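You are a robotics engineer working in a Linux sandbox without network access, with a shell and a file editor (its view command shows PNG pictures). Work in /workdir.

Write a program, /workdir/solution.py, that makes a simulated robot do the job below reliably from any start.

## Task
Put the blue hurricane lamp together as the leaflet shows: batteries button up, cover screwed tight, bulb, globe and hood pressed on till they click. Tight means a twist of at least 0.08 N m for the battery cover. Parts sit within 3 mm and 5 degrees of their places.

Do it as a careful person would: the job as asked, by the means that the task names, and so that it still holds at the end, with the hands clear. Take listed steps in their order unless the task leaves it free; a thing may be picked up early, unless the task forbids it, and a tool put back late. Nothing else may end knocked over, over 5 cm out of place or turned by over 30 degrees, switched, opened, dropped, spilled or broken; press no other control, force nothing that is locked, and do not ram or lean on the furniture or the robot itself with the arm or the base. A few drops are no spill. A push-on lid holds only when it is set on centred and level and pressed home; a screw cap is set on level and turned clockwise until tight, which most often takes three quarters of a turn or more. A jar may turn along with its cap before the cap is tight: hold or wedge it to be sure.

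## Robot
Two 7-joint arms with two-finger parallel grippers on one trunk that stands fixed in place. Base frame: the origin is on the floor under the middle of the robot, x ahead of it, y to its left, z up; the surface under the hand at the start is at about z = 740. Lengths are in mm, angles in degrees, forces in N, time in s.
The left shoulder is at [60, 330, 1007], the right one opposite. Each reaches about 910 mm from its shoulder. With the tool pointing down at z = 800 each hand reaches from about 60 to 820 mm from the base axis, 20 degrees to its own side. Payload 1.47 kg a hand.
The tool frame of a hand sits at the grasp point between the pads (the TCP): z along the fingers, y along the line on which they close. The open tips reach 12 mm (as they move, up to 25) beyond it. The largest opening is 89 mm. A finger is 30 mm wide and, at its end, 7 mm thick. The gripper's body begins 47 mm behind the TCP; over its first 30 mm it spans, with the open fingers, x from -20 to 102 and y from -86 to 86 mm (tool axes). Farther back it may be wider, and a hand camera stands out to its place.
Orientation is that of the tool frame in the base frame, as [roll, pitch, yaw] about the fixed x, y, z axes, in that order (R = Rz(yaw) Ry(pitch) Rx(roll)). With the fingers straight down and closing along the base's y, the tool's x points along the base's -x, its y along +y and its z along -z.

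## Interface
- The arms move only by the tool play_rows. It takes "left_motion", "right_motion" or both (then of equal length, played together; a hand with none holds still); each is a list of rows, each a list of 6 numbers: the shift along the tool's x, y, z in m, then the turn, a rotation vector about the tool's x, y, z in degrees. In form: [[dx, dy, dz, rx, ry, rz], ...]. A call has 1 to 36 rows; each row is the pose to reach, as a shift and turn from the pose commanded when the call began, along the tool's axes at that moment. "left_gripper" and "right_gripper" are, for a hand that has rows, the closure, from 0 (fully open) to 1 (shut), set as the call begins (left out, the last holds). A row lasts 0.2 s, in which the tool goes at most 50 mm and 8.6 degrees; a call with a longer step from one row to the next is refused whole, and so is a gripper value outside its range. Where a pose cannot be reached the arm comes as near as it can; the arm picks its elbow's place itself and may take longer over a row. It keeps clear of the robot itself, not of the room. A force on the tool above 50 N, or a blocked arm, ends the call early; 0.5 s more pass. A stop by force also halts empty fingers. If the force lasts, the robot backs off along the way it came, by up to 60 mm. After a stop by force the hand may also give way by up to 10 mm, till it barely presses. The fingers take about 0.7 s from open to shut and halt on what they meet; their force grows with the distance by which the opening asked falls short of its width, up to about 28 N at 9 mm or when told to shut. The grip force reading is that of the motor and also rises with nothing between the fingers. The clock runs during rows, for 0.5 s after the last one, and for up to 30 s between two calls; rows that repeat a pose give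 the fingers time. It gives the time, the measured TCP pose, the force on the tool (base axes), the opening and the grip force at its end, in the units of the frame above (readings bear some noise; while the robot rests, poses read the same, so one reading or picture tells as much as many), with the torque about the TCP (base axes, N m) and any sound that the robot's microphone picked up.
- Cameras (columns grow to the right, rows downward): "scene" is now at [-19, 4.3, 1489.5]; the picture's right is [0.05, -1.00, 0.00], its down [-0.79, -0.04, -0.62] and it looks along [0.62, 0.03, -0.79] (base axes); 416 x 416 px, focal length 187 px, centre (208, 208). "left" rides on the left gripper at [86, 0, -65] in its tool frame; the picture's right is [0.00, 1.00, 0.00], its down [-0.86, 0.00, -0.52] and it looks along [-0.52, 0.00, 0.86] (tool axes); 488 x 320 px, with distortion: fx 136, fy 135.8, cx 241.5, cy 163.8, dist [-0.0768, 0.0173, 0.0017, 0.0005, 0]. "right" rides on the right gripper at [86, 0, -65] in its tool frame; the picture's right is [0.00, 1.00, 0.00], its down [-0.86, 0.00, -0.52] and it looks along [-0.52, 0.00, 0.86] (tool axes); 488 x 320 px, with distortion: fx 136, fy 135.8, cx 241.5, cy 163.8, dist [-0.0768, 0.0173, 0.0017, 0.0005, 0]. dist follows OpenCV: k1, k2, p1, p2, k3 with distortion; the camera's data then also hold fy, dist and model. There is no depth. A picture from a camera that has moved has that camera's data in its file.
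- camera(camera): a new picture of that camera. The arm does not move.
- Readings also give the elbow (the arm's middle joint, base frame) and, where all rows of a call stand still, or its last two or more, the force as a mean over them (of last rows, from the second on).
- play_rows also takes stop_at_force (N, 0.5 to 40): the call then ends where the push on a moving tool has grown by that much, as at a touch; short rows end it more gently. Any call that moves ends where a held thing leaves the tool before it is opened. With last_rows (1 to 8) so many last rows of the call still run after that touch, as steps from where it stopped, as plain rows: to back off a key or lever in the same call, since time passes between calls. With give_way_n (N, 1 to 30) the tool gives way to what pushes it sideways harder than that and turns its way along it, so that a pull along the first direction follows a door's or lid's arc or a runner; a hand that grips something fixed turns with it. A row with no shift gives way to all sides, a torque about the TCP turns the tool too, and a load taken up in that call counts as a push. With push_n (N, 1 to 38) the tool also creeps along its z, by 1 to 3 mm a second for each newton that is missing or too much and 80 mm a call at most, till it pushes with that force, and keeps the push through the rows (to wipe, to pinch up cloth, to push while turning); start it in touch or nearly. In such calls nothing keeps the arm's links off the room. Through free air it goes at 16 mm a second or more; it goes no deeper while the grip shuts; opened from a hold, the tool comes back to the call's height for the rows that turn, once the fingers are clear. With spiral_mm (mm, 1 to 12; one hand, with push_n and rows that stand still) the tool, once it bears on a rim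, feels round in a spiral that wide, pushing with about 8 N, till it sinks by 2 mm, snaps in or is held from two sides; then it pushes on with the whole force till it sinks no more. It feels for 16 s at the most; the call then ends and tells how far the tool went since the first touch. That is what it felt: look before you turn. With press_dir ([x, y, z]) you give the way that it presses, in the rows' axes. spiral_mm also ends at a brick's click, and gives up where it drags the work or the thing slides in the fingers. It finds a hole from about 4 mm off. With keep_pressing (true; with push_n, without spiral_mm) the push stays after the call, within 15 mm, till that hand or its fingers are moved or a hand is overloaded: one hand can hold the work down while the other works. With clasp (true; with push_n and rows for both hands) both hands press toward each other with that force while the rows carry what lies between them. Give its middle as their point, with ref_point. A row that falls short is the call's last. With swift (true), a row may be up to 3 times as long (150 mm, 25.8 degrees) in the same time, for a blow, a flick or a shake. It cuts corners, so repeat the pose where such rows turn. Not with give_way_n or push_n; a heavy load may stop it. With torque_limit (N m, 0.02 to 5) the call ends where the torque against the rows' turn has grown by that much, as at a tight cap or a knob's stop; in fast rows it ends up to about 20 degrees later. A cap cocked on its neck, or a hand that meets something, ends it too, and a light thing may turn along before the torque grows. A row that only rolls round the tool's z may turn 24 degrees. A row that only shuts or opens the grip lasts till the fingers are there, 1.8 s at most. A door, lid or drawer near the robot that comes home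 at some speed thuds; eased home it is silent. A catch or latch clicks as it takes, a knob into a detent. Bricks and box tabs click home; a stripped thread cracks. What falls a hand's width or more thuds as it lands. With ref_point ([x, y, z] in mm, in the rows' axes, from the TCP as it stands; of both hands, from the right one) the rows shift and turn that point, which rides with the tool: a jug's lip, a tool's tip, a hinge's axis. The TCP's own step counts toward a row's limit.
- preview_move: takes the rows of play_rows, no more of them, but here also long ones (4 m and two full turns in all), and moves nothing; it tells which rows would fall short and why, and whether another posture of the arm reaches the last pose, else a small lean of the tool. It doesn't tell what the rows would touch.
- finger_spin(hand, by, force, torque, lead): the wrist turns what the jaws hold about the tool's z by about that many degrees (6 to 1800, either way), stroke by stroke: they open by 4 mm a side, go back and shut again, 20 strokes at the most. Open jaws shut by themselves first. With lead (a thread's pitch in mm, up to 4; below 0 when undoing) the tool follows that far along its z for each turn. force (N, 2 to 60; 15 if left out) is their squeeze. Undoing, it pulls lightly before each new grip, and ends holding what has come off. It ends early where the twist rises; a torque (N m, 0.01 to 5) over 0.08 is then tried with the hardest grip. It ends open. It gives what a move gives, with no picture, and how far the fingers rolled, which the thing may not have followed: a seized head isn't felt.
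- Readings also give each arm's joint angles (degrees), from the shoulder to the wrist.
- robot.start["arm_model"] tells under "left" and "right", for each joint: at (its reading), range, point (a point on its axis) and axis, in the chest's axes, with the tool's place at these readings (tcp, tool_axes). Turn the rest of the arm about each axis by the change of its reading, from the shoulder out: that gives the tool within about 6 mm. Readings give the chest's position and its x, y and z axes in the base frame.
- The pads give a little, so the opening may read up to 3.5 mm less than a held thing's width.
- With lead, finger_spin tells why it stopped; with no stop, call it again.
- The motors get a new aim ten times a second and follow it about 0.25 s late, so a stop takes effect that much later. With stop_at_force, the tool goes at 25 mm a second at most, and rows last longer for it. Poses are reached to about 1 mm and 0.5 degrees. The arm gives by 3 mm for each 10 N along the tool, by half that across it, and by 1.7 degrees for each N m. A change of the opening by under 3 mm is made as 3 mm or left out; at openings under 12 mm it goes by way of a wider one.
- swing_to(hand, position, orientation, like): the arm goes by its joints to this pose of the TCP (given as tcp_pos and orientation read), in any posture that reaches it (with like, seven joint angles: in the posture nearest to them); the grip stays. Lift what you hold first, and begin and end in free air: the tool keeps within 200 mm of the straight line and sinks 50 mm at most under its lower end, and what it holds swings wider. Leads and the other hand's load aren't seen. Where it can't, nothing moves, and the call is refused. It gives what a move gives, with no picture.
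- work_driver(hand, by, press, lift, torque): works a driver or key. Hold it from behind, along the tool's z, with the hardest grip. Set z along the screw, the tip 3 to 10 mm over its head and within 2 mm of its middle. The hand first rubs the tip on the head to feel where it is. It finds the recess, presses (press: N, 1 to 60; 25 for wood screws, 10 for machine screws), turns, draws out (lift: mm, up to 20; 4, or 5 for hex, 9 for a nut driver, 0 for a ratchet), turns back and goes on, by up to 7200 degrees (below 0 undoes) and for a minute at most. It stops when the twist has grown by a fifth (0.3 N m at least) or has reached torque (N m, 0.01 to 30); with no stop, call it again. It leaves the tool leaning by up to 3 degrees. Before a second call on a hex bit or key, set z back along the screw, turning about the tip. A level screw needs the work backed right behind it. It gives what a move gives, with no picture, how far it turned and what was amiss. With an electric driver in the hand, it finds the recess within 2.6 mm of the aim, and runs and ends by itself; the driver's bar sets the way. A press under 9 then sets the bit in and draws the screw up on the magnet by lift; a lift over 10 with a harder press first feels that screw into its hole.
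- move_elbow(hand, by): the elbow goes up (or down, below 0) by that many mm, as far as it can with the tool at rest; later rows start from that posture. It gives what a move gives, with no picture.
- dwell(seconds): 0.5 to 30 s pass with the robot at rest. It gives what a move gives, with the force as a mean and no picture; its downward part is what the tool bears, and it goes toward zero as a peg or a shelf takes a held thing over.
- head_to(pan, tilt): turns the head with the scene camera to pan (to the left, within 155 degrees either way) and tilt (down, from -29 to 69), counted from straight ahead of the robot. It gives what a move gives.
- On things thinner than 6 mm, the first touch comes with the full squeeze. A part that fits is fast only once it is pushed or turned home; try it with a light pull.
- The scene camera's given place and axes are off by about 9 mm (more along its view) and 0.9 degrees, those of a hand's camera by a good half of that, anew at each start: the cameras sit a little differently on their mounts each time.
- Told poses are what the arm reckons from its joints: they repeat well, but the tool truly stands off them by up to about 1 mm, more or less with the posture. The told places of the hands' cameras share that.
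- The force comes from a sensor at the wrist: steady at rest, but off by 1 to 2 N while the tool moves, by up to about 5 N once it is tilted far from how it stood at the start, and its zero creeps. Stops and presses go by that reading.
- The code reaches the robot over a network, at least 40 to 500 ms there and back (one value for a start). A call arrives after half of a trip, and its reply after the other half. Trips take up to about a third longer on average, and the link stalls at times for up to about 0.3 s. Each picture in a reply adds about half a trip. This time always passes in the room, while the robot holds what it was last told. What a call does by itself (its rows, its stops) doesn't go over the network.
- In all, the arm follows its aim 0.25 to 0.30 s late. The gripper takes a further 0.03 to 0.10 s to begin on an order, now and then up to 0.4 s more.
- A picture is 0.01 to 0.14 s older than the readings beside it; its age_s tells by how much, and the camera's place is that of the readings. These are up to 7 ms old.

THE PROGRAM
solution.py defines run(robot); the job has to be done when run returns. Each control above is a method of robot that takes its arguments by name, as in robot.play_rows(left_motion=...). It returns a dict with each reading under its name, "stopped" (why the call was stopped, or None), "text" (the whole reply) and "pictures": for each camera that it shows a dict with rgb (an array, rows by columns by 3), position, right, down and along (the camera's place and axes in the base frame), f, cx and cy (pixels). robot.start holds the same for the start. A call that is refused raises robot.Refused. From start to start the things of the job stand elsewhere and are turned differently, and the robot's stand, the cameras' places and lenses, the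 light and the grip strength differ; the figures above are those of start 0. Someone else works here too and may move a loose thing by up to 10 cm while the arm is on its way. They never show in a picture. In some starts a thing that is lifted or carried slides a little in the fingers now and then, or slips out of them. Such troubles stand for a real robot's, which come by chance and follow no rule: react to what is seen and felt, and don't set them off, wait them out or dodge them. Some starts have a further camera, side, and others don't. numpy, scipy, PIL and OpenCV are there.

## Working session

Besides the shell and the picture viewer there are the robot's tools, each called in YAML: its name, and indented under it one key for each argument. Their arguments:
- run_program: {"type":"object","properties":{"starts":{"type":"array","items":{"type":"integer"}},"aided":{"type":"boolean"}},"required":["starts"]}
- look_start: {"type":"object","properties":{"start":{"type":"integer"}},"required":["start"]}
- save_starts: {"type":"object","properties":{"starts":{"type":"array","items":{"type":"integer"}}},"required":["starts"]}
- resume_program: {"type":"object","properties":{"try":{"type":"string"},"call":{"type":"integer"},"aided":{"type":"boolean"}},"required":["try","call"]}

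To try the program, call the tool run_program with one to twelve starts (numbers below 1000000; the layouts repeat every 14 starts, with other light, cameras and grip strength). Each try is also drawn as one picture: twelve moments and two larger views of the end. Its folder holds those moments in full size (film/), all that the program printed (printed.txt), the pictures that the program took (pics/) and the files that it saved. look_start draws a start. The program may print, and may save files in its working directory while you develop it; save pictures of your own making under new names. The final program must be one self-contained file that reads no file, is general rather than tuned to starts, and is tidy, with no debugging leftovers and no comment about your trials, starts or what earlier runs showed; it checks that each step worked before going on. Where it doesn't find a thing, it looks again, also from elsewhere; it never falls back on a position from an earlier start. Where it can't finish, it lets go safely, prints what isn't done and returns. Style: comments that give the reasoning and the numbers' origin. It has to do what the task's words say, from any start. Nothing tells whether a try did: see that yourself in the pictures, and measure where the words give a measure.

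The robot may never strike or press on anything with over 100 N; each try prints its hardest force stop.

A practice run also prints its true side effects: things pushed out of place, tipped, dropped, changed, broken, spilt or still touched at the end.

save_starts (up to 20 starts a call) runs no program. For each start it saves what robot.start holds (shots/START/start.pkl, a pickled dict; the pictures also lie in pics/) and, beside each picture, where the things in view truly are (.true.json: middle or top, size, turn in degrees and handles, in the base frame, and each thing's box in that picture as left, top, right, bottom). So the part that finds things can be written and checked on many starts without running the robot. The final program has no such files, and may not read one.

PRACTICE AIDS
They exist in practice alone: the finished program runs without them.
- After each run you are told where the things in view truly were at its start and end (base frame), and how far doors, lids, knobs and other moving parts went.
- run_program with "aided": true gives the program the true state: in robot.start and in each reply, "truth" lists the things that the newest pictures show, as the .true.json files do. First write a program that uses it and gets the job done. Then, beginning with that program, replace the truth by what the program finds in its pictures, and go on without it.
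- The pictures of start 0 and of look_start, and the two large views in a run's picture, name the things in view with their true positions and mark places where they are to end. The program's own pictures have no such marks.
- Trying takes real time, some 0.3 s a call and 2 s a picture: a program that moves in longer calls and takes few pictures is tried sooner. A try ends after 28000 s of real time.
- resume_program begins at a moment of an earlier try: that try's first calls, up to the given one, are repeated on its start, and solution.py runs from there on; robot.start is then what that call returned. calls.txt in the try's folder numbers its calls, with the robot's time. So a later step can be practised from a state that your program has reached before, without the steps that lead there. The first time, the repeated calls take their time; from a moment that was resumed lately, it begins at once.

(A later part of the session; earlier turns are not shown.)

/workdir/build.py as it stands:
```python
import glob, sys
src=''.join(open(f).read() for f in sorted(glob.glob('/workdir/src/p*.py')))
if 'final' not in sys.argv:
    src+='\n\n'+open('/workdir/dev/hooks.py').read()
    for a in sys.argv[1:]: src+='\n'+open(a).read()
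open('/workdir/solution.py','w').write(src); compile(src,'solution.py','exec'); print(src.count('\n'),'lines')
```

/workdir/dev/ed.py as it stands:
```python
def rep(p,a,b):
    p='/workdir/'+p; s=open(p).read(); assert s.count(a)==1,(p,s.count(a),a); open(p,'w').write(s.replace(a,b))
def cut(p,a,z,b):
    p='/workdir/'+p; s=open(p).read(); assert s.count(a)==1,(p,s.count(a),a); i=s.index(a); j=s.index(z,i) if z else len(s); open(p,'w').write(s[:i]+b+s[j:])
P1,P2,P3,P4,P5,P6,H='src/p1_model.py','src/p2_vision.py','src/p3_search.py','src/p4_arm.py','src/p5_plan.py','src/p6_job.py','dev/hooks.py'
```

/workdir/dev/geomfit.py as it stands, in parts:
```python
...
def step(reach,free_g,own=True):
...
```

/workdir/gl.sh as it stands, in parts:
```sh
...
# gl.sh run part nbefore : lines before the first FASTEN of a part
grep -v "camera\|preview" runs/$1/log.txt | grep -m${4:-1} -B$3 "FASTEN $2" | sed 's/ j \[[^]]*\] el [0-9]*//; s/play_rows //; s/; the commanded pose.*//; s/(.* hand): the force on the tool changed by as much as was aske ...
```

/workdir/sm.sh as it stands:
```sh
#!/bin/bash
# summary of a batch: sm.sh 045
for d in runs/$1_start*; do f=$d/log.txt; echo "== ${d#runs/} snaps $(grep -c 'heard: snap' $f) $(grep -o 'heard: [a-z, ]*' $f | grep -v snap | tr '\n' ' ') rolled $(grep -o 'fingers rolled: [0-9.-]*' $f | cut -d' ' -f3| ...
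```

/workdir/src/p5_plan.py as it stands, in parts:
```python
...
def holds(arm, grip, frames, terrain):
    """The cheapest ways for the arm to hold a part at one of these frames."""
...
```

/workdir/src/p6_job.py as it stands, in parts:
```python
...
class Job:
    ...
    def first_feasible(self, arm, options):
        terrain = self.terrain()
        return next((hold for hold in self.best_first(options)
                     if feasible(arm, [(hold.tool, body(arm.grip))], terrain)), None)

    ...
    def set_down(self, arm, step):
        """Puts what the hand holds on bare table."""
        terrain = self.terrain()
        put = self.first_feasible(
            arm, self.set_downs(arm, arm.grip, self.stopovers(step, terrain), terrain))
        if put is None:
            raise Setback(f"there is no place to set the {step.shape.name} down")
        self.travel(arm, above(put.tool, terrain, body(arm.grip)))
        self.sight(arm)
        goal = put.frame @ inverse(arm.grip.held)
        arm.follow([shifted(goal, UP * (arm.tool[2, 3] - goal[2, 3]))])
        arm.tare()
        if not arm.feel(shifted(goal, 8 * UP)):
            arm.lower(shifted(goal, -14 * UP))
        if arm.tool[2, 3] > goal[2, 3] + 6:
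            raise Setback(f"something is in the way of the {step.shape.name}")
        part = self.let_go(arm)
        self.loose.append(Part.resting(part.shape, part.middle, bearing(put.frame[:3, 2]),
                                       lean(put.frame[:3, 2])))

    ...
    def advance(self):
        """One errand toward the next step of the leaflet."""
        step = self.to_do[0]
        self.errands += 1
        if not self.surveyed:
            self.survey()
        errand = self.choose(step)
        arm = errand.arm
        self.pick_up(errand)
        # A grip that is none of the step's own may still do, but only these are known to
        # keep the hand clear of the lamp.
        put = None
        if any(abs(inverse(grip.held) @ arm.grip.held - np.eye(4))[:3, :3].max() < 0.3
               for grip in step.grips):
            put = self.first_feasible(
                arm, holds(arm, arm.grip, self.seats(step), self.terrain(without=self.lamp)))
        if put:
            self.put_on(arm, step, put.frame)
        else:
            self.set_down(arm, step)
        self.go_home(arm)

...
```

```bash
cd /workdir; f=runs/050_start30028/log.txt; a=$(grep -n "CHOOSE bulb" $f | head -1 | cut -d: -f1); sed -n "$a,\$p" $f | grep "CHOOSE bulb\|held bulb\|sight\|FASTEN bulb\|, 1.0\]" | sed 's/ j \[[^]]*\] el [0-9]*//; s/TRUEHELD//' | cut -c1-125 | head -36; ls runs/050_start30028/fit_1[5-8]*; grep "sight base\|finger_spin" runs/050_start30025/log.txt | sed 's/ j \[[^]]*\] el [0-9]*//; s/ mount.*//' | cut -c1-120 | sed -n '7,12p'
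```

```text
CHOOSE bulb right grip 12 cost 3.0+2.5 pick [742.3  35.4 771. ] tw -3 put [390.  105.2 775. ] tw 49 2.3s
  sight bulb moved [-0.5 -0.6  0. ] -0.7 agree 0.69  mount [ 1.6  2.  -7.6]
#171 362.7 r play_rows [1, 1.0] at [741.9  35.2 770.6] F [-0.2  0.1 -0.4] w 21.6 
  held bulb moved [-0.1 -0.1 -0.1] [ 0.2 -0.  -0.3] agree 0.54   
  sight base moved [-2.7  0.6  0. ] 1.8 agree 0.83  mount [ 1.6  2.  -7.6]
  held bulb moved [0. 0. 0.] [0. 0. 0.] agree 0.33   
  sight base moved [ 1.  -0.4  0. ] 11.5 agree 0.60  mount [ 1.6  2.  -7.6]
  held bulb moved [0. 0. 0.] [0. 0. 0.] agree 0.33   
FASTEN bulb gap 13.0 -> 13.3 False
FASTEN bulb gap 13.0 -> 13.3 False
  sight base moved [-1.2  0.6  0. ] 4.4 agree 0.80  mount [ 1.6  2.  -7.6]
  held bulb moved [0. 0. 0.] [0. 0. 0.] agree 0.33   
  sight base moved [ 0.3 -0.1  0. ] 3.5 agree 0.61  mount [ 1.6  2.  -7.6]
  held bulb moved [0. 0. 0.] [0. 0. 0.] agree 0.36   
FASTEN bulb gap 13.1 -> 13.2 False
FASTEN bulb gap 13.1 -> 13.2 False
  sight base moved [-0.2  0.6  0. ] 2.8 agree 0.79  mount [ 1.6  2.  -7.6]
  held bulb moved [0. 0. 0.] [0. 0. 0.] agree 0.32   
  sight base moved [ 0.7 -0.5  0. ] 1.3 agree 0.61  mount [ 1.6  2.  -7.6]
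  held bulb moved [0. 0. 0.] [0. 0. 0.] agree 0.37   
FASTEN bulb gap 12.9 -> 13.1 False
FASTEN bulb gap 12.9 -> 13.1 False
  held bulb moved [-0.2  0.  -0.3] [ 0.  0. -0.] agree 0.60   
CHOOSE bulb left grip 1 cost 0.6+1.2 pick [385.3  85.9 771.6] tw -40 put [515.9  75.9 867. ] tw 80 0.1s
  sight bulb moved [ 0.3 -0.7 -0. ] 0.3 agree 0.76  mount [-4.   6.  -4.1]
#442 803.3 l play_rows [1, 1.0] at [385.4  84.7 771.2] F [-1.1  0.4  1.3] w 22.9 
  held bulb moved [0. 0. 0.] [0. 0. 0.] agree 0.22   
  sight base moved [-0.1  1.3  0. ] -0.0 agree 0.73  mount [-4.   6.  -4.1]
  held bulb moved [-1.1  0.1 -0.9] [-0.   0.3 -0. ] agree 0.70   
  sight base moved [ 0. -0.  0.] -0.3 agree 0.80  mount [-4.   6.  -4.1]
  held bulb moved [-0.   0.1 -0. ] [-0.   0.2 -0. ] agree 0.70   
FASTEN bulb gap 3.2 -> 3.2 True
FASTEN bulb gap 3.2 -> 0.8 True
  sight globe moved [-0.3 -0.1  0. ] -0.0 agree 0.88  mount [-4.2  5.6 -3.4]
#471 854.6 l play_rows [1, 1.0] at [701.9 249.1 774. ] F [-0.5  0.6 -0.1] w 55.6 
  sight globe moved [-0.6  3.4 -0. ] 0.2 agree 0.68  mount [ 1.4  2.7 -7.8]
runs/050_start30028/fit_151.jpg
runs/050_start30028/fit_154.jpg
runs/050_start30028/fit_168.jpg
runs/050_start30028/fit_173.jpg
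runs/050_start30028/fit_176.jpg
runs/050_start30028/fit_179.jpg
  sight base moved [0.8 0.  0. ] -4.0 agree 0.68 
  sight base moved [ 0.2 -0.5  0. ] -0.6 agree 0.78 
#121 301.8 l finger_spin [1080, 30, 0.15, 4] at [554.6 133.4 850.1] F [ 0.4 -0.2 -0.2] w 47.6 ['fingers rolled: 722.0', 
  sight base moved [-6.7  7.2 -0. ] -0.6 agree 0.82 
  sight base moved [ 0.6  0.6 -0. ] 0.6 agree 0.66 
  sight base moved [ 0.1 -1.4 -0. ] -0.0 agree 0.79 
```

```bash
cd /workdir; cat > dev/e.py <<'EOF'
from ed import *
cut(P6,'''        # A grip that is none of the step's own may still do''','''            put = self.first_feasible(
                arm, holds(arm, arm.grip, self.seats''','''        # The way on is chosen anew, for the part as it truly sits in the hand. Only the step's
        # own grips keep the fingers clear of the lamp.
        put = None
        if any(grip is errand.grip for grip in step.grips):
''')
EOF
cd dev && python3 e.py; cd ..; sed -n '/def advance/,/go_home/p' src/p6_job.py; python3 build.py
```

```text
    def advance(self):
        """One errand toward the next step of the leaflet."""
        step = self.to_do[0]
        self.errands += 1
        if not self.surveyed:
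            self.survey()
        errand = self.choose(step)
        arm = errand.arm
        self.pick_up(errand)
        # The way on is chosen anew, for the part as it truly sits in the hand. Only the step's
        # own grips keep the fingers clear of the lamp.
        put = None
        if any(grip is errand.grip for grip in step.grips):
            put = self.first_feasible(
                arm, holds(arm, arm.grip, self.seats(step), self.terrain(without=self.lamp)))
        if put:
            self.put_on(arm, step, put.frame)
        else:
            self.set_down(arm, step)
        self.go_home(arm)
1494 lines
```

run_program:
  starts: [41036,41037,41038,41039,41040,41041,41042,41043,41044,41045,41046,41047]
  aided: false

```text
start 41036: the program ran to its end; ended at 422 s after 218 calls; force stops 0; side effects: none; picture: runs/051_start41036/film.png
truly, at the start (base frame, mm): lamp base middle [732.0, 268.0, 760.0], turned -138.0 degrees; yellow battery middle [558.0, 273.0, 770.0], turned 153.0 degrees; yellow battery middle [707.0, 416.0, 770.0], turned -104.0 degrees; yellow battery middle [415.0, 274.0, 770.0], turned 11.0 degrees; battery cover middle [629.0, 103.0, 773.0], turned 10.0 degrees; lamp bulb middle [516.0, 201.0, 751.0], turned -100.0 degrees; lamp globe middle [501.0, 86.0, 769.0], turned -48.0 degrees; lamp hood middle [747.0, 4.0, 763.0], turned -174.0 degrees; bulb holder middle [730.0, 140.0, 748.0], turned -90.0 degrees; driftwood stick middle [640.0, 605.0, 747.0], turned 1.0 degrees
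truly, at the end (base frame, mm): lamp base middle [733.0, 271.0, 760.0], turned -148.0 degrees; battery cover middle [733.0, 271.0, 803.0], turned 36.0 degrees; lamp globe middle [733.0, 271.0, 856.0], turned 175.0 degrees; lamp hood middle [733.0, 271.0, 914.0], turned -154.0 degrees; driftwood stick middle [640.0, 605.0, 747.0], turned 1.0 degrees
[218] The lamp is put together.
218 calls, clock 421.9, real 239s

start 41037: the program ran to its end; ended at 508 s after 254 calls; force stops 0; side effects: none; picture: runs/051_start41037/film.png
truly, at the start (base frame, mm): lamp base middle [466.0, 452.0, 760.0], turned 160.0 degrees; yellow battery middle [607.0, 278.0, 770.0], turned 71.0 degrees; yellow battery middle [703.0, 52.0, 770.0], turned 14.0 degrees; yellow battery middle [419.0, 251.0, 770.0], turned 47.0 degrees; battery cover middle [524.0, 139.0, 773.0], turned -159.0 degrees; lamp bulb middle [793.0, 33.0, 751.0], turned 40.0 degrees; lamp globe middle [742.0, 250.0, 769.0], turned -21.0 degrees; lamp hood middle [606.0, -32.0, 763.0], turned -60.0 degrees; driftwood stick middle [640.0, 605.0, 747.0], turned 1.0 degrees; driftwood stick middle [650.0, 665.0, 747.0], turned -2.0 degrees; bulb holder middle [730.0, 140.0, 748.0], turned -90.0 degrees; driftwood stick middle [670.0, 725.0, 747.0], turned -2.0 degrees
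truly, at the end (base frame, mm): lamp base middle [463.0, 454.0, 760.0], turned 138.0 degrees; battery cover middle [463.0, 454.0, 803.0], turned -163.0 degrees; lamp globe middle [463.0, 454.0, 856.0], turned 94.0 degrees; lamp hood middle [463.0, 454.0, 914.0], turned 15.0 degrees; driftwood stick middle [640.0, 605.0, 747.0], turned 1.0 degrees
[254] The lamp is put together.
254 calls, clock 508.0, real 283s

start 41038: the program ran to its end; ended at 776 s after 436 calls; force stops 0; side effects: none; picture: runs/051_start41038/film.png
truly, at the start (base frame, mm): lamp base middle [661.0, -174.0, 760.0], turned -18.0 degrees; yellow battery middle [646.0, 158.0, 770.0], turned -115.0 degrees; yellow battery middle [580.0, 134.0, 770.0], turned -79.0 degrees; yellow battery middle [616.0, 241.0, 770.0], turned 77.0 degrees; battery cover middle [435.0, 129.0, 773.0], turned 108.0 degrees; lamp bulb middle [478.0, 283.0, 751.0], turned 80.0 degrees; lamp globe middle [561.0, 335.0, 769.0], turned -82.0 degrees; lamp hood middle [575.0, 24.0, 763.0], turned 137.0 degrees; bulb holder middle [680.0, 40.0, 748.0], turned -90.0 degrees
truly, at the end (base frame, mm): lamp base middle [663.0, -174.0, 760.0], turned -19.0 degrees; battery cover middle [663.0, -174.0, 803.0], turned 103.0 degrees; lamp bulb middle [663.0, -174.0, 850.0], turned -157.0 degrees; lamp globe middle [663.0, -174.0, 856.0], turned 145.0 degrees; lamp hood middle [663.0, -174.0, 914.0], turned 117.0 degrees; driftwood stick middle [590.0, 505.0, 747.0], turned 1.0 degrees; driftwood stick middle [600.0, 565.0, 747.0], turned -2.0 degrees; driftwood stick middle [620.0, 625.0, 747.0], turned -2.0 degrees
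[58] Setback: the battery is no longer where it was.
[242] The bulb has not gone home.
[268] The bulb has not gone home.
[294] The bulb has not gone home.
[294] Setback: the bulb won't go home.
[436] The lamp is put together.
436 calls, clock 775.8, real 432s

start 41039: the program ran to its end; ended at 550 s after 277 calls; force stops 0; side effects: none; picture: runs/051_start41039/film.png
truly, at the start (base frame, mm): lamp base middle [560.0, 100.0, 760.0], turned -90.0 degrees; yellow battery middle [632.0, 228.0, 770.0], turned 72.0 degrees; yellow battery middle [515.0, 311.0, 770.0], turned -161.0 degrees; yellow battery middle [574.0, 301.0, 770.0], turned 60.0 degrees; battery cover middle [558.0, -71.0, 773.0], turned -84.0 degrees; lamp bulb middle [462.0, 149.0, 751.0], turned -148.0 degrees; lamp globe middle [661.0, 341.0, 769.0], turned -137.0 degrees; lamp hood middle [354.0, 52.0, 763.0], turned -20.0 degrees; bulb holder middle [680.0, 40.0, 748.0], turned -90.0 degrees; driftwood stick middle [590.0, 505.0, 747.0], turned 1.0 degrees; driftwood stick middle [600.0, 565.0, 747.0], turned -2.0 degrees
truly, at the end (base frame, mm): lamp base middle [559.0, 104.0, 760.0], turned -106.0 degrees; battery cover middle [559.0, 104.0, 803.0], turned -68.0 degrees; lamp bulb middle [559.0, 104.0, 850.0], turned -128.0 degrees; lamp globe middle [559.0, 104.0, 856.0], turned -173.0 degrees; lamp hood middle [559.0, 104.0, 914.0], turned -4.0 degrees; driftwood stick middle [590.0, 505.0, 747.0], turned 1.0 degrees; driftwood stick middle [600.0, 565.0, 747.0], turned -2.0 degrees; driftwood stick middle [620.0, 625.0, 747.0], turned -2.0 degrees
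[211] Setback: the hood is no longer where it was.
[277] The lamp is put together.
277 calls, clock 550.0, real 309s

start 41040: the program ran to its end; ended at 611 s after 296 calls; force stops 0; side effects: none; picture: runs/051_start41040/film.png
truly, at the start (base frame, mm): lamp base middle [512.0, 67.0, 760.0], turned -127.0 degrees; yellow battery middle [502.0, 263.0, 770.0], turned 163.0 degrees; yellow battery middle [634.0, 71.0, 770.0], turned 42.0 degrees; yellow battery middle [711.0, 259.0, 770.0], turned 58.0 degrees; battery cover middle [572.0, -114.0, 773.0], turned 25.0 degrees; lamp bulb middle [821.0, 338.0, 751.0], turned -9.0 degrees; lamp globe middle [729.0, 134.0, 769.0], turned 40.0 degrees; lamp hood middle [777.0, -90.0, 763.0], turned 11.0 degrees
truly, at the end (base frame, mm): lamp base middle [511.0, 69.0, 760.0], turned -140.0 degrees; yellow battery middle [525.0, 52.0, 777.0], turned 126.0 degrees; yellow battery middle [489.0, 65.0, 777.0], turned 83.0 degrees; yellow battery middle [518.0, 90.0, 777.0], turned -52.0 degrees; battery cover middle [511.0, 69.0, 803.0], turned 38.0 degrees; lamp bulb middle [511.0, 69.0, 850.0], turned -142.0 degrees; lamp globe middle [511.0, 69.0, 856.0], turned 146.0 degrees; lamp hood middle [511.0, 69.0, 914.0], turned 37.0 degrees
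[125] Setback: neither hand can take the bulb as it lies.
[296] The lamp is put together.
296 calls, clock 610.9, real 332s

start 41041: the program ran to its end; ended at 562 s after 298 calls; force stops 0; side effects: none; picture: runs/051_start41041/film.png
truly, at the start (base frame, mm): lamp base middle [392.0, 124.0, 760.0], turned 100.0 degrees; yellow battery middle [667.0, 170.0, 770.0], turned -51.0 degrees; yellow battery middle [596.0, 53.0, 770.0], turned 1.0 degrees; yellow battery middle [390.0, 244.0, 770.0], turned 104.0 degrees; battery cover middle [458.0, -24.0, 773.0], turned -145.0 degrees; lamp bulb middle [715.0, -160.0, 751.0], turned -41.0 degrees; lamp globe middle [662.0, 326.0, 769.0], turned -165.0 degrees; lamp hood middle [622.0, -57.0, 763.0], turned 25.0 degrees; driftwood stick middle [590.0, 505.0, 747.0], turned 1.0 degrees; driftwood stick middle [600.0, 565.0, 747.0], turned -2.0 degrees; driftwood stick middle [620.0, 625.0, 747.0], turned -2.0 degrees
truly, at the end (base frame, mm): lamp base middle [391.0, 125.0, 760.0], turned 89.0 degrees; battery cover middle [391.0, 125.0, 803.0], turned -147.0 degrees; lamp bulb middle [391.0, 125.0, 850.0], turned -64.0 degrees; lamp globe middle [391.0, 125.0, 856.0], turned 26.0 degrees; lamp hood middle [391.0, 125.0, 914.0], turned 49.0 degrees; driftwood stick middle [590.0, 505.0, 747.0], turned 1.0 degrees; driftwood stick middle [600.0, 565.0, 747.0], turned -2.0 degrees; driftwood stick middle [620.0, 625.0, 747.0], turned -2.0 degrees
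[62] Setback: the battery has slipped out of the right hand.
[128] Setback: the battery has slipped out of the left hand.
[298] The lamp is put together.
298 calls, clock 562.0, real 311s

start 41042: the program ran to its end; ended at 778 s after 376 calls; force stops 0; side effects: none; picture: runs/051_start41042/film.png
truly, at the start (base frame, mm): lamp base middle [562.0, 77.0, 760.0], turned -18.0 degrees; yellow battery middle [408.0, 273.0, 770.0], turned 144.0 degrees; yellow battery middle [598.0, 328.0, 770.0], turned 155.0 degrees; yellow battery middle [614.0, 202.0, 770.0], turned 41.0 degrees; battery cover middle [430.0, -75.0, 773.0], turned -37.0 degrees; lamp bulb middle [762.0, -113.0, 751.0], turned -31.0 degrees; lamp globe middle [415.0, 155.0, 769.0], turned 134.0 degrees; lamp hood middle [622.0, -88.0, 763.0], turned 2.0 degrees; bulb holder middle [680.0, 40.0, 748.0], turned -90.0 degrees; driftwood stick middle [590.0, 505.0, 747.0], turned 1.0 degrees
truly, at the end (base frame, mm): lamp base middle [564.0, 81.0, 760.0], turned -33.0 degrees; yellow battery middle [576.0, 99.0, 777.0], turned -145.0 degrees; yellow battery middle [543.0, 83.0, 777.0], turned 148.0 degrees; yellow battery middle [574.0, 61.0, 777.0], turned -23.0 degrees; battery cover middle [564.0, 81.0, 803.0], turned -98.0 degrees; lamp bulb middle [564.0, 81.0, 850.0], turned 68.0 degrees; lamp globe middle [564.0, 81.0, 856.0], turned -79.0 degrees; lamp hood middle [564.0, 81.0, 914.0], turned 10.0 degrees; driftwood stick middle [590.0, 505.0, 747.0], turned 1.0 degrees; driftwood stick middle [600.0, 565.0, 747.0], turned -2.0 degrees; driftwood stick middle [620.0, 625.0, 747.0], turned -2.0 degrees
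[111] Setback: the cover has slipped out of the left hand.
[179] Setback: the bulb has slipped out of the right hand.
[293] The bulb has not gone home.
[376] The lamp is put together.
376 calls, clock 778.3, real 407s

start 41043: the program ran to its end; ended at 444 s after 221 calls; force stops 0; side effects: none; picture: runs/051_start41043/film.png
truly, at the start (base frame, mm): lamp base middle [557.0, 128.0, 760.0], turned 35.0 degrees; yellow battery middle [387.0, 139.0, 770.0], turned 5.0 degrees; yellow battery middle [578.0, 260.0, 770.0], turned 104.0 degrees; yellow battery middle [466.0, 317.0, 770.0], turned -146.0 degrees; battery cover middle [409.0, -51.0, 773.0], turned -26.0 degrees; lamp bulb middle [546.0, -48.0, 751.0], turned -9.0 degrees; lamp globe middle [727.0, 249.0, 769.0], turned -27.0 degrees; lamp hood middle [719.0, -89.0, 763.0], turned 179.0 degrees; driftwood stick middle [590.0, 505.0, 747.0], turned 1.0 degrees; bulb holder middle [680.0, 40.0, 748.0], turned -90.0 degrees; driftwood stick middle [600.0, 565.0, 747.0], turned -2.0 degrees; driftwood stick middle [620.0, 625.0, 747.0], turned -2.0 degrees
truly, at the end (base frame, mm): lamp base middle [558.0, 129.0, 760.0], turned 22.0 degrees; battery cover middle [558.0, 129.0, 803.0], turned -6.0 degrees; lamp bulb middle [558.0, 129.0, 850.0], turned -101.0 degrees; lamp globe middle [558.0, 129.0, 856.0], turned -161.0 degrees; lamp hood middle [558.0, 129.0, 914.0], turned -145.0 degrees; driftwood stick middle [590.0, 505.0, 747.0], turned 1.0 degrees; driftwood stick middle [600.0, 565.0, 747.0], turned -2.0 degrees; driftwood stick middle [620.0, 625.0, 747.0], turned -2.0 degrees
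[221] The lamp is put together.
221 calls, clock 444.4, real 263s

start 41044: the program ran to its end; ended at 494 s after 277 calls; force stops 0; side effects: none; picture: runs/051_start41044/film.png
truly, at the start (base frame, mm): lamp base middle [580.0, 66.0, 760.0], turned 83.0 degrees; yellow battery middle [453.0, 61.0, 770.0], turned 54.0 degrees; yellow battery middle [473.0, 208.0, 770.0], turned 161.0 degrees; yellow battery middle [557.0, 217.0, 770.0], turned 2.0 degrees; battery cover middle [441.0, -100.0, 773.0], turned -134.0 degrees; lamp bulb middle [689.0, -47.0, 751.0], turned -81.0 degrees; lamp globe middle [676.0, 239.0, 782.0], turned -28.0 degrees; lamp hood middle [637.0, -135.0, 763.0], turned -27.0 degrees; bulb holder middle [680.0, 40.0, 748.0], turned -90.0 degrees
truly, at the end (base frame, mm): lamp base middle [582.0, 69.0, 760.0], turned 81.0 degrees; yellow battery middle [590.0, 49.0, 777.0], turned 15.0 degrees; yellow battery middle [595.0, 87.0, 777.0], turned -121.0 degrees; yellow battery middle [560.0, 73.0, 777.0], turned 8.0 degrees; battery cover middle [582.0, 69.0, 803.0], turned -102.0 degrees; lamp bulb middle [582.0, 69.0, 850.0], turned -139.0 degrees; lamp globe middle [582.0, 69.0, 856.0], turned -41.0 degrees; lamp hood middle [582.0, 69.0, 914.0], turned -8.0 degrees; driftwood stick middle [590.0, 505.0, 747.0], turned 1.0 degrees; driftwood stick middle [600.0, 565.0, 747.0], turned -2.0 degrees; driftwood stick middle [620.0, 625.0, 747.0], turned -2.0 degrees
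[82] Setback: the battery is no longer where it was.
[225] The globe has not gone home.
[277] The lamp is put together.
277 calls, clock 493.7, real 283s

start 41045: the program ran to its end; ended at 646 s after 329 calls; force stops 0; side effects: none; picture: runs/051_start41045/film.png
truly, at the start (base frame, mm): lamp base middle [509.0, 51.0, 760.0], turned -25.0 degrees; yellow battery middle [717.0, 118.0, 770.0], turned 12.0 degrees; yellow battery middle [543.0, 248.0, 770.0], turned 82.0 degrees; yellow battery middle [642.0, 116.0, 770.0], turned -155.0 degrees; battery cover middle [491.0, -123.0, 773.0], turned 51.0 degrees; lamp bulb middle [785.0, 118.0, 751.0], turned -138.0 degrees; lamp globe middle [647.0, 270.0, 769.0], turned 35.0 degrees; lamp hood middle [701.0, -89.0, 763.0], turned 33.0 degrees; driftwood stick middle [640.0, 505.0, 747.0], turned 1.0 degrees; driftwood stick middle [650.0, 565.0, 747.0], turned -2.0 degrees; driftwood stick middle [670.0, 625.0, 747.0], turned -2.0 degrees
truly, at the end (base frame, mm): lamp base middle [509.0, 52.0, 760.0], turned -37.0 degrees; yellow battery middle [523.0, 70.0, 777.0], turned -99.0 degrees; yellow battery middle [517.0, 32.0, 777.0], turned 30.0 degrees; yellow battery middle [488.0, 54.0, 777.0], turned -174.0 degrees; battery cover middle [509.0, 52.0, 803.0], turned 141.0 degrees; lamp bulb middle [509.0, 52.0, 850.0], turned -64.0 degrees; lamp globe middle [509.0, 52.0, 856.0], turned 52.0 degrees; lamp hood middle [509.0, 52.0, 914.0], turned 68.0 degrees; driftwood stick middle [640.0, 505.0, 747.0], turned 1.0 degrees; driftwood stick middle [650.0, 565.0, 747.0], turned -2.0 degrees
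[65] Setback: the battery has slipped out of the left hand.
[154] Setback: the cover has slipped out of the right hand.
[329] The lamp is put together.
329 calls, clock 645.8, real 351s

start 41046: the program ran to its end; ended at 593 s after 277 calls; force stops 0; side effects: none; picture: runs/051_start41046/film.png
truly, at the start (base frame, mm): lamp base middle [536.0, 85.0, 760.0], turned 109.0 degrees; yellow battery middle [565.0, 371.0, 770.0], turned 157.0 degrees; yellow battery middle [485.0, 270.0, 770.0], turned -41.0 degrees; yellow battery middle [583.0, 240.0, 770.0], turned -102.0 degrees; battery cover middle [565.0, -103.0, 773.0], turned 64.0 degrees; lamp bulb middle [742.0, 36.0, 751.0], turned -49.0 degrees; lamp globe middle [703.0, 250.0, 769.0], turned -33.0 degrees; lamp hood middle [707.0, -86.0, 763.0], turned 49.0 degrees; bulb holder middle [680.0, 40.0, 748.0], turned -90.0 degrees; driftwood stick middle [590.0, 505.0, 747.0], turned 1.0 degrees; driftwood stick middle [600.0, 565.0, 747.0], turned -2.0 degrees
truly, at the end (base frame, mm): lamp base middle [534.0, 86.0, 760.0], turned 97.0 degrees; yellow battery middle [512.0, 84.0, 777.0], turned 113.0 degrees; yellow battery middle [542.0, 105.0, 777.0], turned -124.0 degrees; yellow battery middle [546.0, 69.0, 777.0], turned -172.0 degrees; battery cover middle [534.0, 86.0, 803.0], turned 75.0 degrees; lamp bulb middle [534.0, 86.0, 850.0], turned -84.0 degrees; lamp globe middle [534.0, 86.0, 856.0], turned -161.0 degrees; lamp hood middle [534.0, 86.0, 914.0], turned 77.0 degrees; driftwood stick middle [590.0, 505.0, 747.0], turned 1.0 degrees; driftwood stick middle [600.0, 565.0, 747.0], turned -2.0 degrees; driftwood stick middle [620.0, 625.0, 747.0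], turned -2.0 degrees
[35] Setback: the battery is no longer where it was.
[277] The lamp is put together.
277 calls, clock 592.7, real 313s

start 41047: the program ran to its end; ended at 445 s after 238 calls; force stops 0; side effects: none; picture: runs/051_start41047/film.png
truly, at the start (base frame, mm): lamp base middle [556.0, 117.0, 760.0], turned 12.0 degrees; yellow battery middle [397.0, 104.0, 770.0], turned 157.0 degrees; yellow battery middle [751.0, 33.0, 770.0], turned -25.0 degrees; yellow battery middle [559.0, 233.0, 770.0], turned -14.0 degrees; battery cover middle [468.0, -105.0, 773.0], turned 106.0 degrees; lamp bulb middle [671.0, 220.0, 751.0], turned -85.0 degrees; lamp globe middle [707.0, 304.0, 769.0], turned -128.0 degrees; lamp hood middle [668.0, -124.0, 763.0], turned -47.0 degrees
truly, at the end (base frame, mm): lamp base middle [556.0, 117.0, 760.0], turned 10.0 degrees; battery cover middle [556.0, 117.0, 803.0], turned 125.0 degrees; lamp bulb middle [556.0, 117.0, 850.0], turned -121.0 degrees; lamp globe middle [556.0, 117.0, 856.0], turned 67.0 degrees; lamp hood middle [556.0, 117.0, 914.0], turned -12.0 degrees; driftwood stick middle [590.0, 505.0, 747.0], turned 1.0 degrees; driftwood stick middle [600.0, 565.0, 747.0], turned -2.0 degrees; driftwood stick middle [620.0, 625.0, 747.0], turned -2.0 degrees
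[238] The lamp is put together.
238 calls, clock 444.5, real 261s
```

```bash
cd /workdir; ./sm.sh 051
```

```text
== 051_start41036 snaps 3  rolled 688.0  
== 051_start41037 snaps 3  rolled 712.0  
== 051_start41038 snaps 3  rolled 685.0  bulb 3.6>14.1 FAIL|bulb 3.1>13.1 FAIL|bulb 2.7>13.8 FAIL|
== 051_start41039 snaps 3  rolled 690.0  
== 051_start41040 snaps 3  rolled 681.0  hood 8.4>0.8|
== 051_start41041 snaps 3  rolled 703.0  
== 051_start41042 snaps 3  rolled 712.0  bulb 9.4>0.0|bulb 9.4>10.1 FAIL|globe 7.8>0.6|
== 051_start41043 snaps 3  rolled 688.0  hood 8.9>0.4|
== 051_start41044 snaps 3  rolled 689.0  globe 0.6>11.8 FAIL|
== 051_start41045 snaps 3  rolled 720.0  globe 6.1>-0.8|
== 051_start41046 snaps 3  rolled 733.0  bulb 9.8>1.2|bulb 9.8>-0.5|
== 051_start41047 snaps 3  rolled 681.0  
```

```bash
cd /workdir; for s in 41038 41042 41044; do echo == $s; grep -B1 "\[12, [23][0-9]\]" runs/051_start$s/log.txt | grep "^#" | sed 's/ j \[[^]]*\] el [0-9]*//; s/play_rows //; s/; the commanded pose.*//; s/(.* hand): the force on the tool changed by as much as was asked//' | cut -c1-150 | head -8; grep "CHOOSE bulb\|CHOOSE globe" runs/051_start$s/log.txt | cut -c1-120; done
```

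```text
== 41038
#226 457.3 l [12, 24] at [ 648.8 -164.6  869.3] F [-6.5  5.6 24.2] w 22.9 
#252 489.4 l [12, 24] at [ 648.8 -164.4  868.4] F [-5.7  5.2 23.7] w 22.9 
#278 521.5 l [12, 24] at [ 649.1 -164.8  868.3] F [-6.9  5.6 23.7] w 22.9 
#359 659.2 l [12, 26] at [ 645.5 -168.1  867.6] F [-8.7  7.4 25.2] w 22.9 ['heard: snap']
#390 707.3 l [7, 4] at [ 654.3 -168.9  873.6] F [ 0.1 -0.2  1.1] w 58.0 ["stopped in row 4 
#391 710.4 l [12, 24] at [ 654.5 -169.2  872. ] F [-9.7  8.5 23.7] w 58.0 ['heard: snap']
#424 758.2 r [7, 4] at [ 658.9 -175.9  944.9] F [0.6 0.  1.2] w 33.5 ["stopped in row 4 
#425 761.3 r [12, 24] at [ 660.4 -175.2  942.6] F [-4.7 -2.6 22.9] w 33.5 ['heard: snap']
CHOOSE bulb left grip 1 cost 1.8+1.1 pick [474.3 268.4 771.6] tw -70 put [ 646.5 -161.8  867. ] tw 7 0.1s
CHOOSE bulb left grip 1 cost 0.6+1.1 pick [380.6  53.9 771.6] tw -38 put [ 645.8 -163.6  867. ] tw 8 0.1s
CHOOSE globe left grip 1 cost 2.4+1.1 pick [576.4 337.1 778.9] tw 3 put [ 652.7 -166.9  870.7] tw 8 0.1s
== 41042
#282 608.6 l [12, 26] at [575.8  99.1 864.7] F [-7.4 -0.4 25.3] w 22.8 
#305 641.0 l [12, 26] at [575.6  97.8 863.2] F [-10.6   5.9  26.2] w 22.8 ['heard: snap']
#334 706.1 r [12, 4, 5] at [563.6  70.5 874.5] F [-1.  -1.4  0.2] w 57.5 ['the right tool went since the first touch: [-0.4, -0.8, -4.9]', 'stopped in
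#335 709.3 r [12, 24] at [564.8  70.9 872.4] F [-5.7 -8.1 23.2] w 58.0 ['heard: snap']
#364 759.0 r [8, 4] at [557.6  76.8 944.7] F [ 0.3 -1.2  0.4] w 33.2 ["stopped in row 4 
#365 762.2 r [12, 24] at [559.   78.2 942.1] F [-4.5 -6.4 22.7] w 33.2 ['heard: snap']
CHOOSE bulb right grip 19 cost 1.6+2.2 pick [ 759.8 -123.2  770.5] tw 63 put [386.7  22.2 774.5] tw -88 2.6s
CHOOSE bulb right grip 31 cost 1.6+2.1 pick [ 755.2 -121.2  769.2] tw -36 put [458.1 -16.  772.5] tw 52 2.8s
CHOOSE bulb left grip 0 cost 0.6+1.3 pick [513.3 -34.4 771.6] tw 50 put [548.7  67.1 867. ] tw -87 0.1s
CHOOSE globe right grip 0 cost 0.7+1.5 pick [403.9 145.3 778.9] tw -16 put [567.2  70.7 870.7] tw -100 0.1s
== 41044
#185 367.1 l [12, 24] at [568.4  53.6 865.7] F [-6.3  3.8 24.5] w 22.9 ['heard: snap']
#211 404.9 l [7, 4] at [580.5  69.1 892.1] F [0.  0.5 1.3] w 56.2 ["stopped in row 4 
#212 407.9 l [12, 24] at [582.5  67.7 890.8] F [-6.4  3.6 24.1] w 56.2 
#234 432.6 l [7, 4] at [580.1  69.6 891.1] F [0.2 0.1 1.2] w 56.2 ["stopped in row 3 
#235 435.6 l [12, 24] at [581.1  69.2 889.8] F [-9.   5.3 22.8] w 56.2 ['heard: snap']
#265 476.8 r [8, 4] at [576.5  64.8 944.8] F [ 0.4 -0.9 -1. ] w 33.7 ["stopped in row 4 
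#266 479.8 r [12, 24] at [578.1  66.1 943.1] F [-5.3 -7.3 22.6] w 33.7 ['heard: snap']
CHOOSE bulb left grip 0 cost 2.7+1.2 pick [673.5 -47.  771.6] tw 34 put [568.3  50.9 867. ] tw -84 0.1s
CHOOSE globe left grip 5 cost 0.2+0.2 pick [674.5 239.8 817. ] tw -8 put [577.4  71.1 890.6] tw 1 0.2s
```

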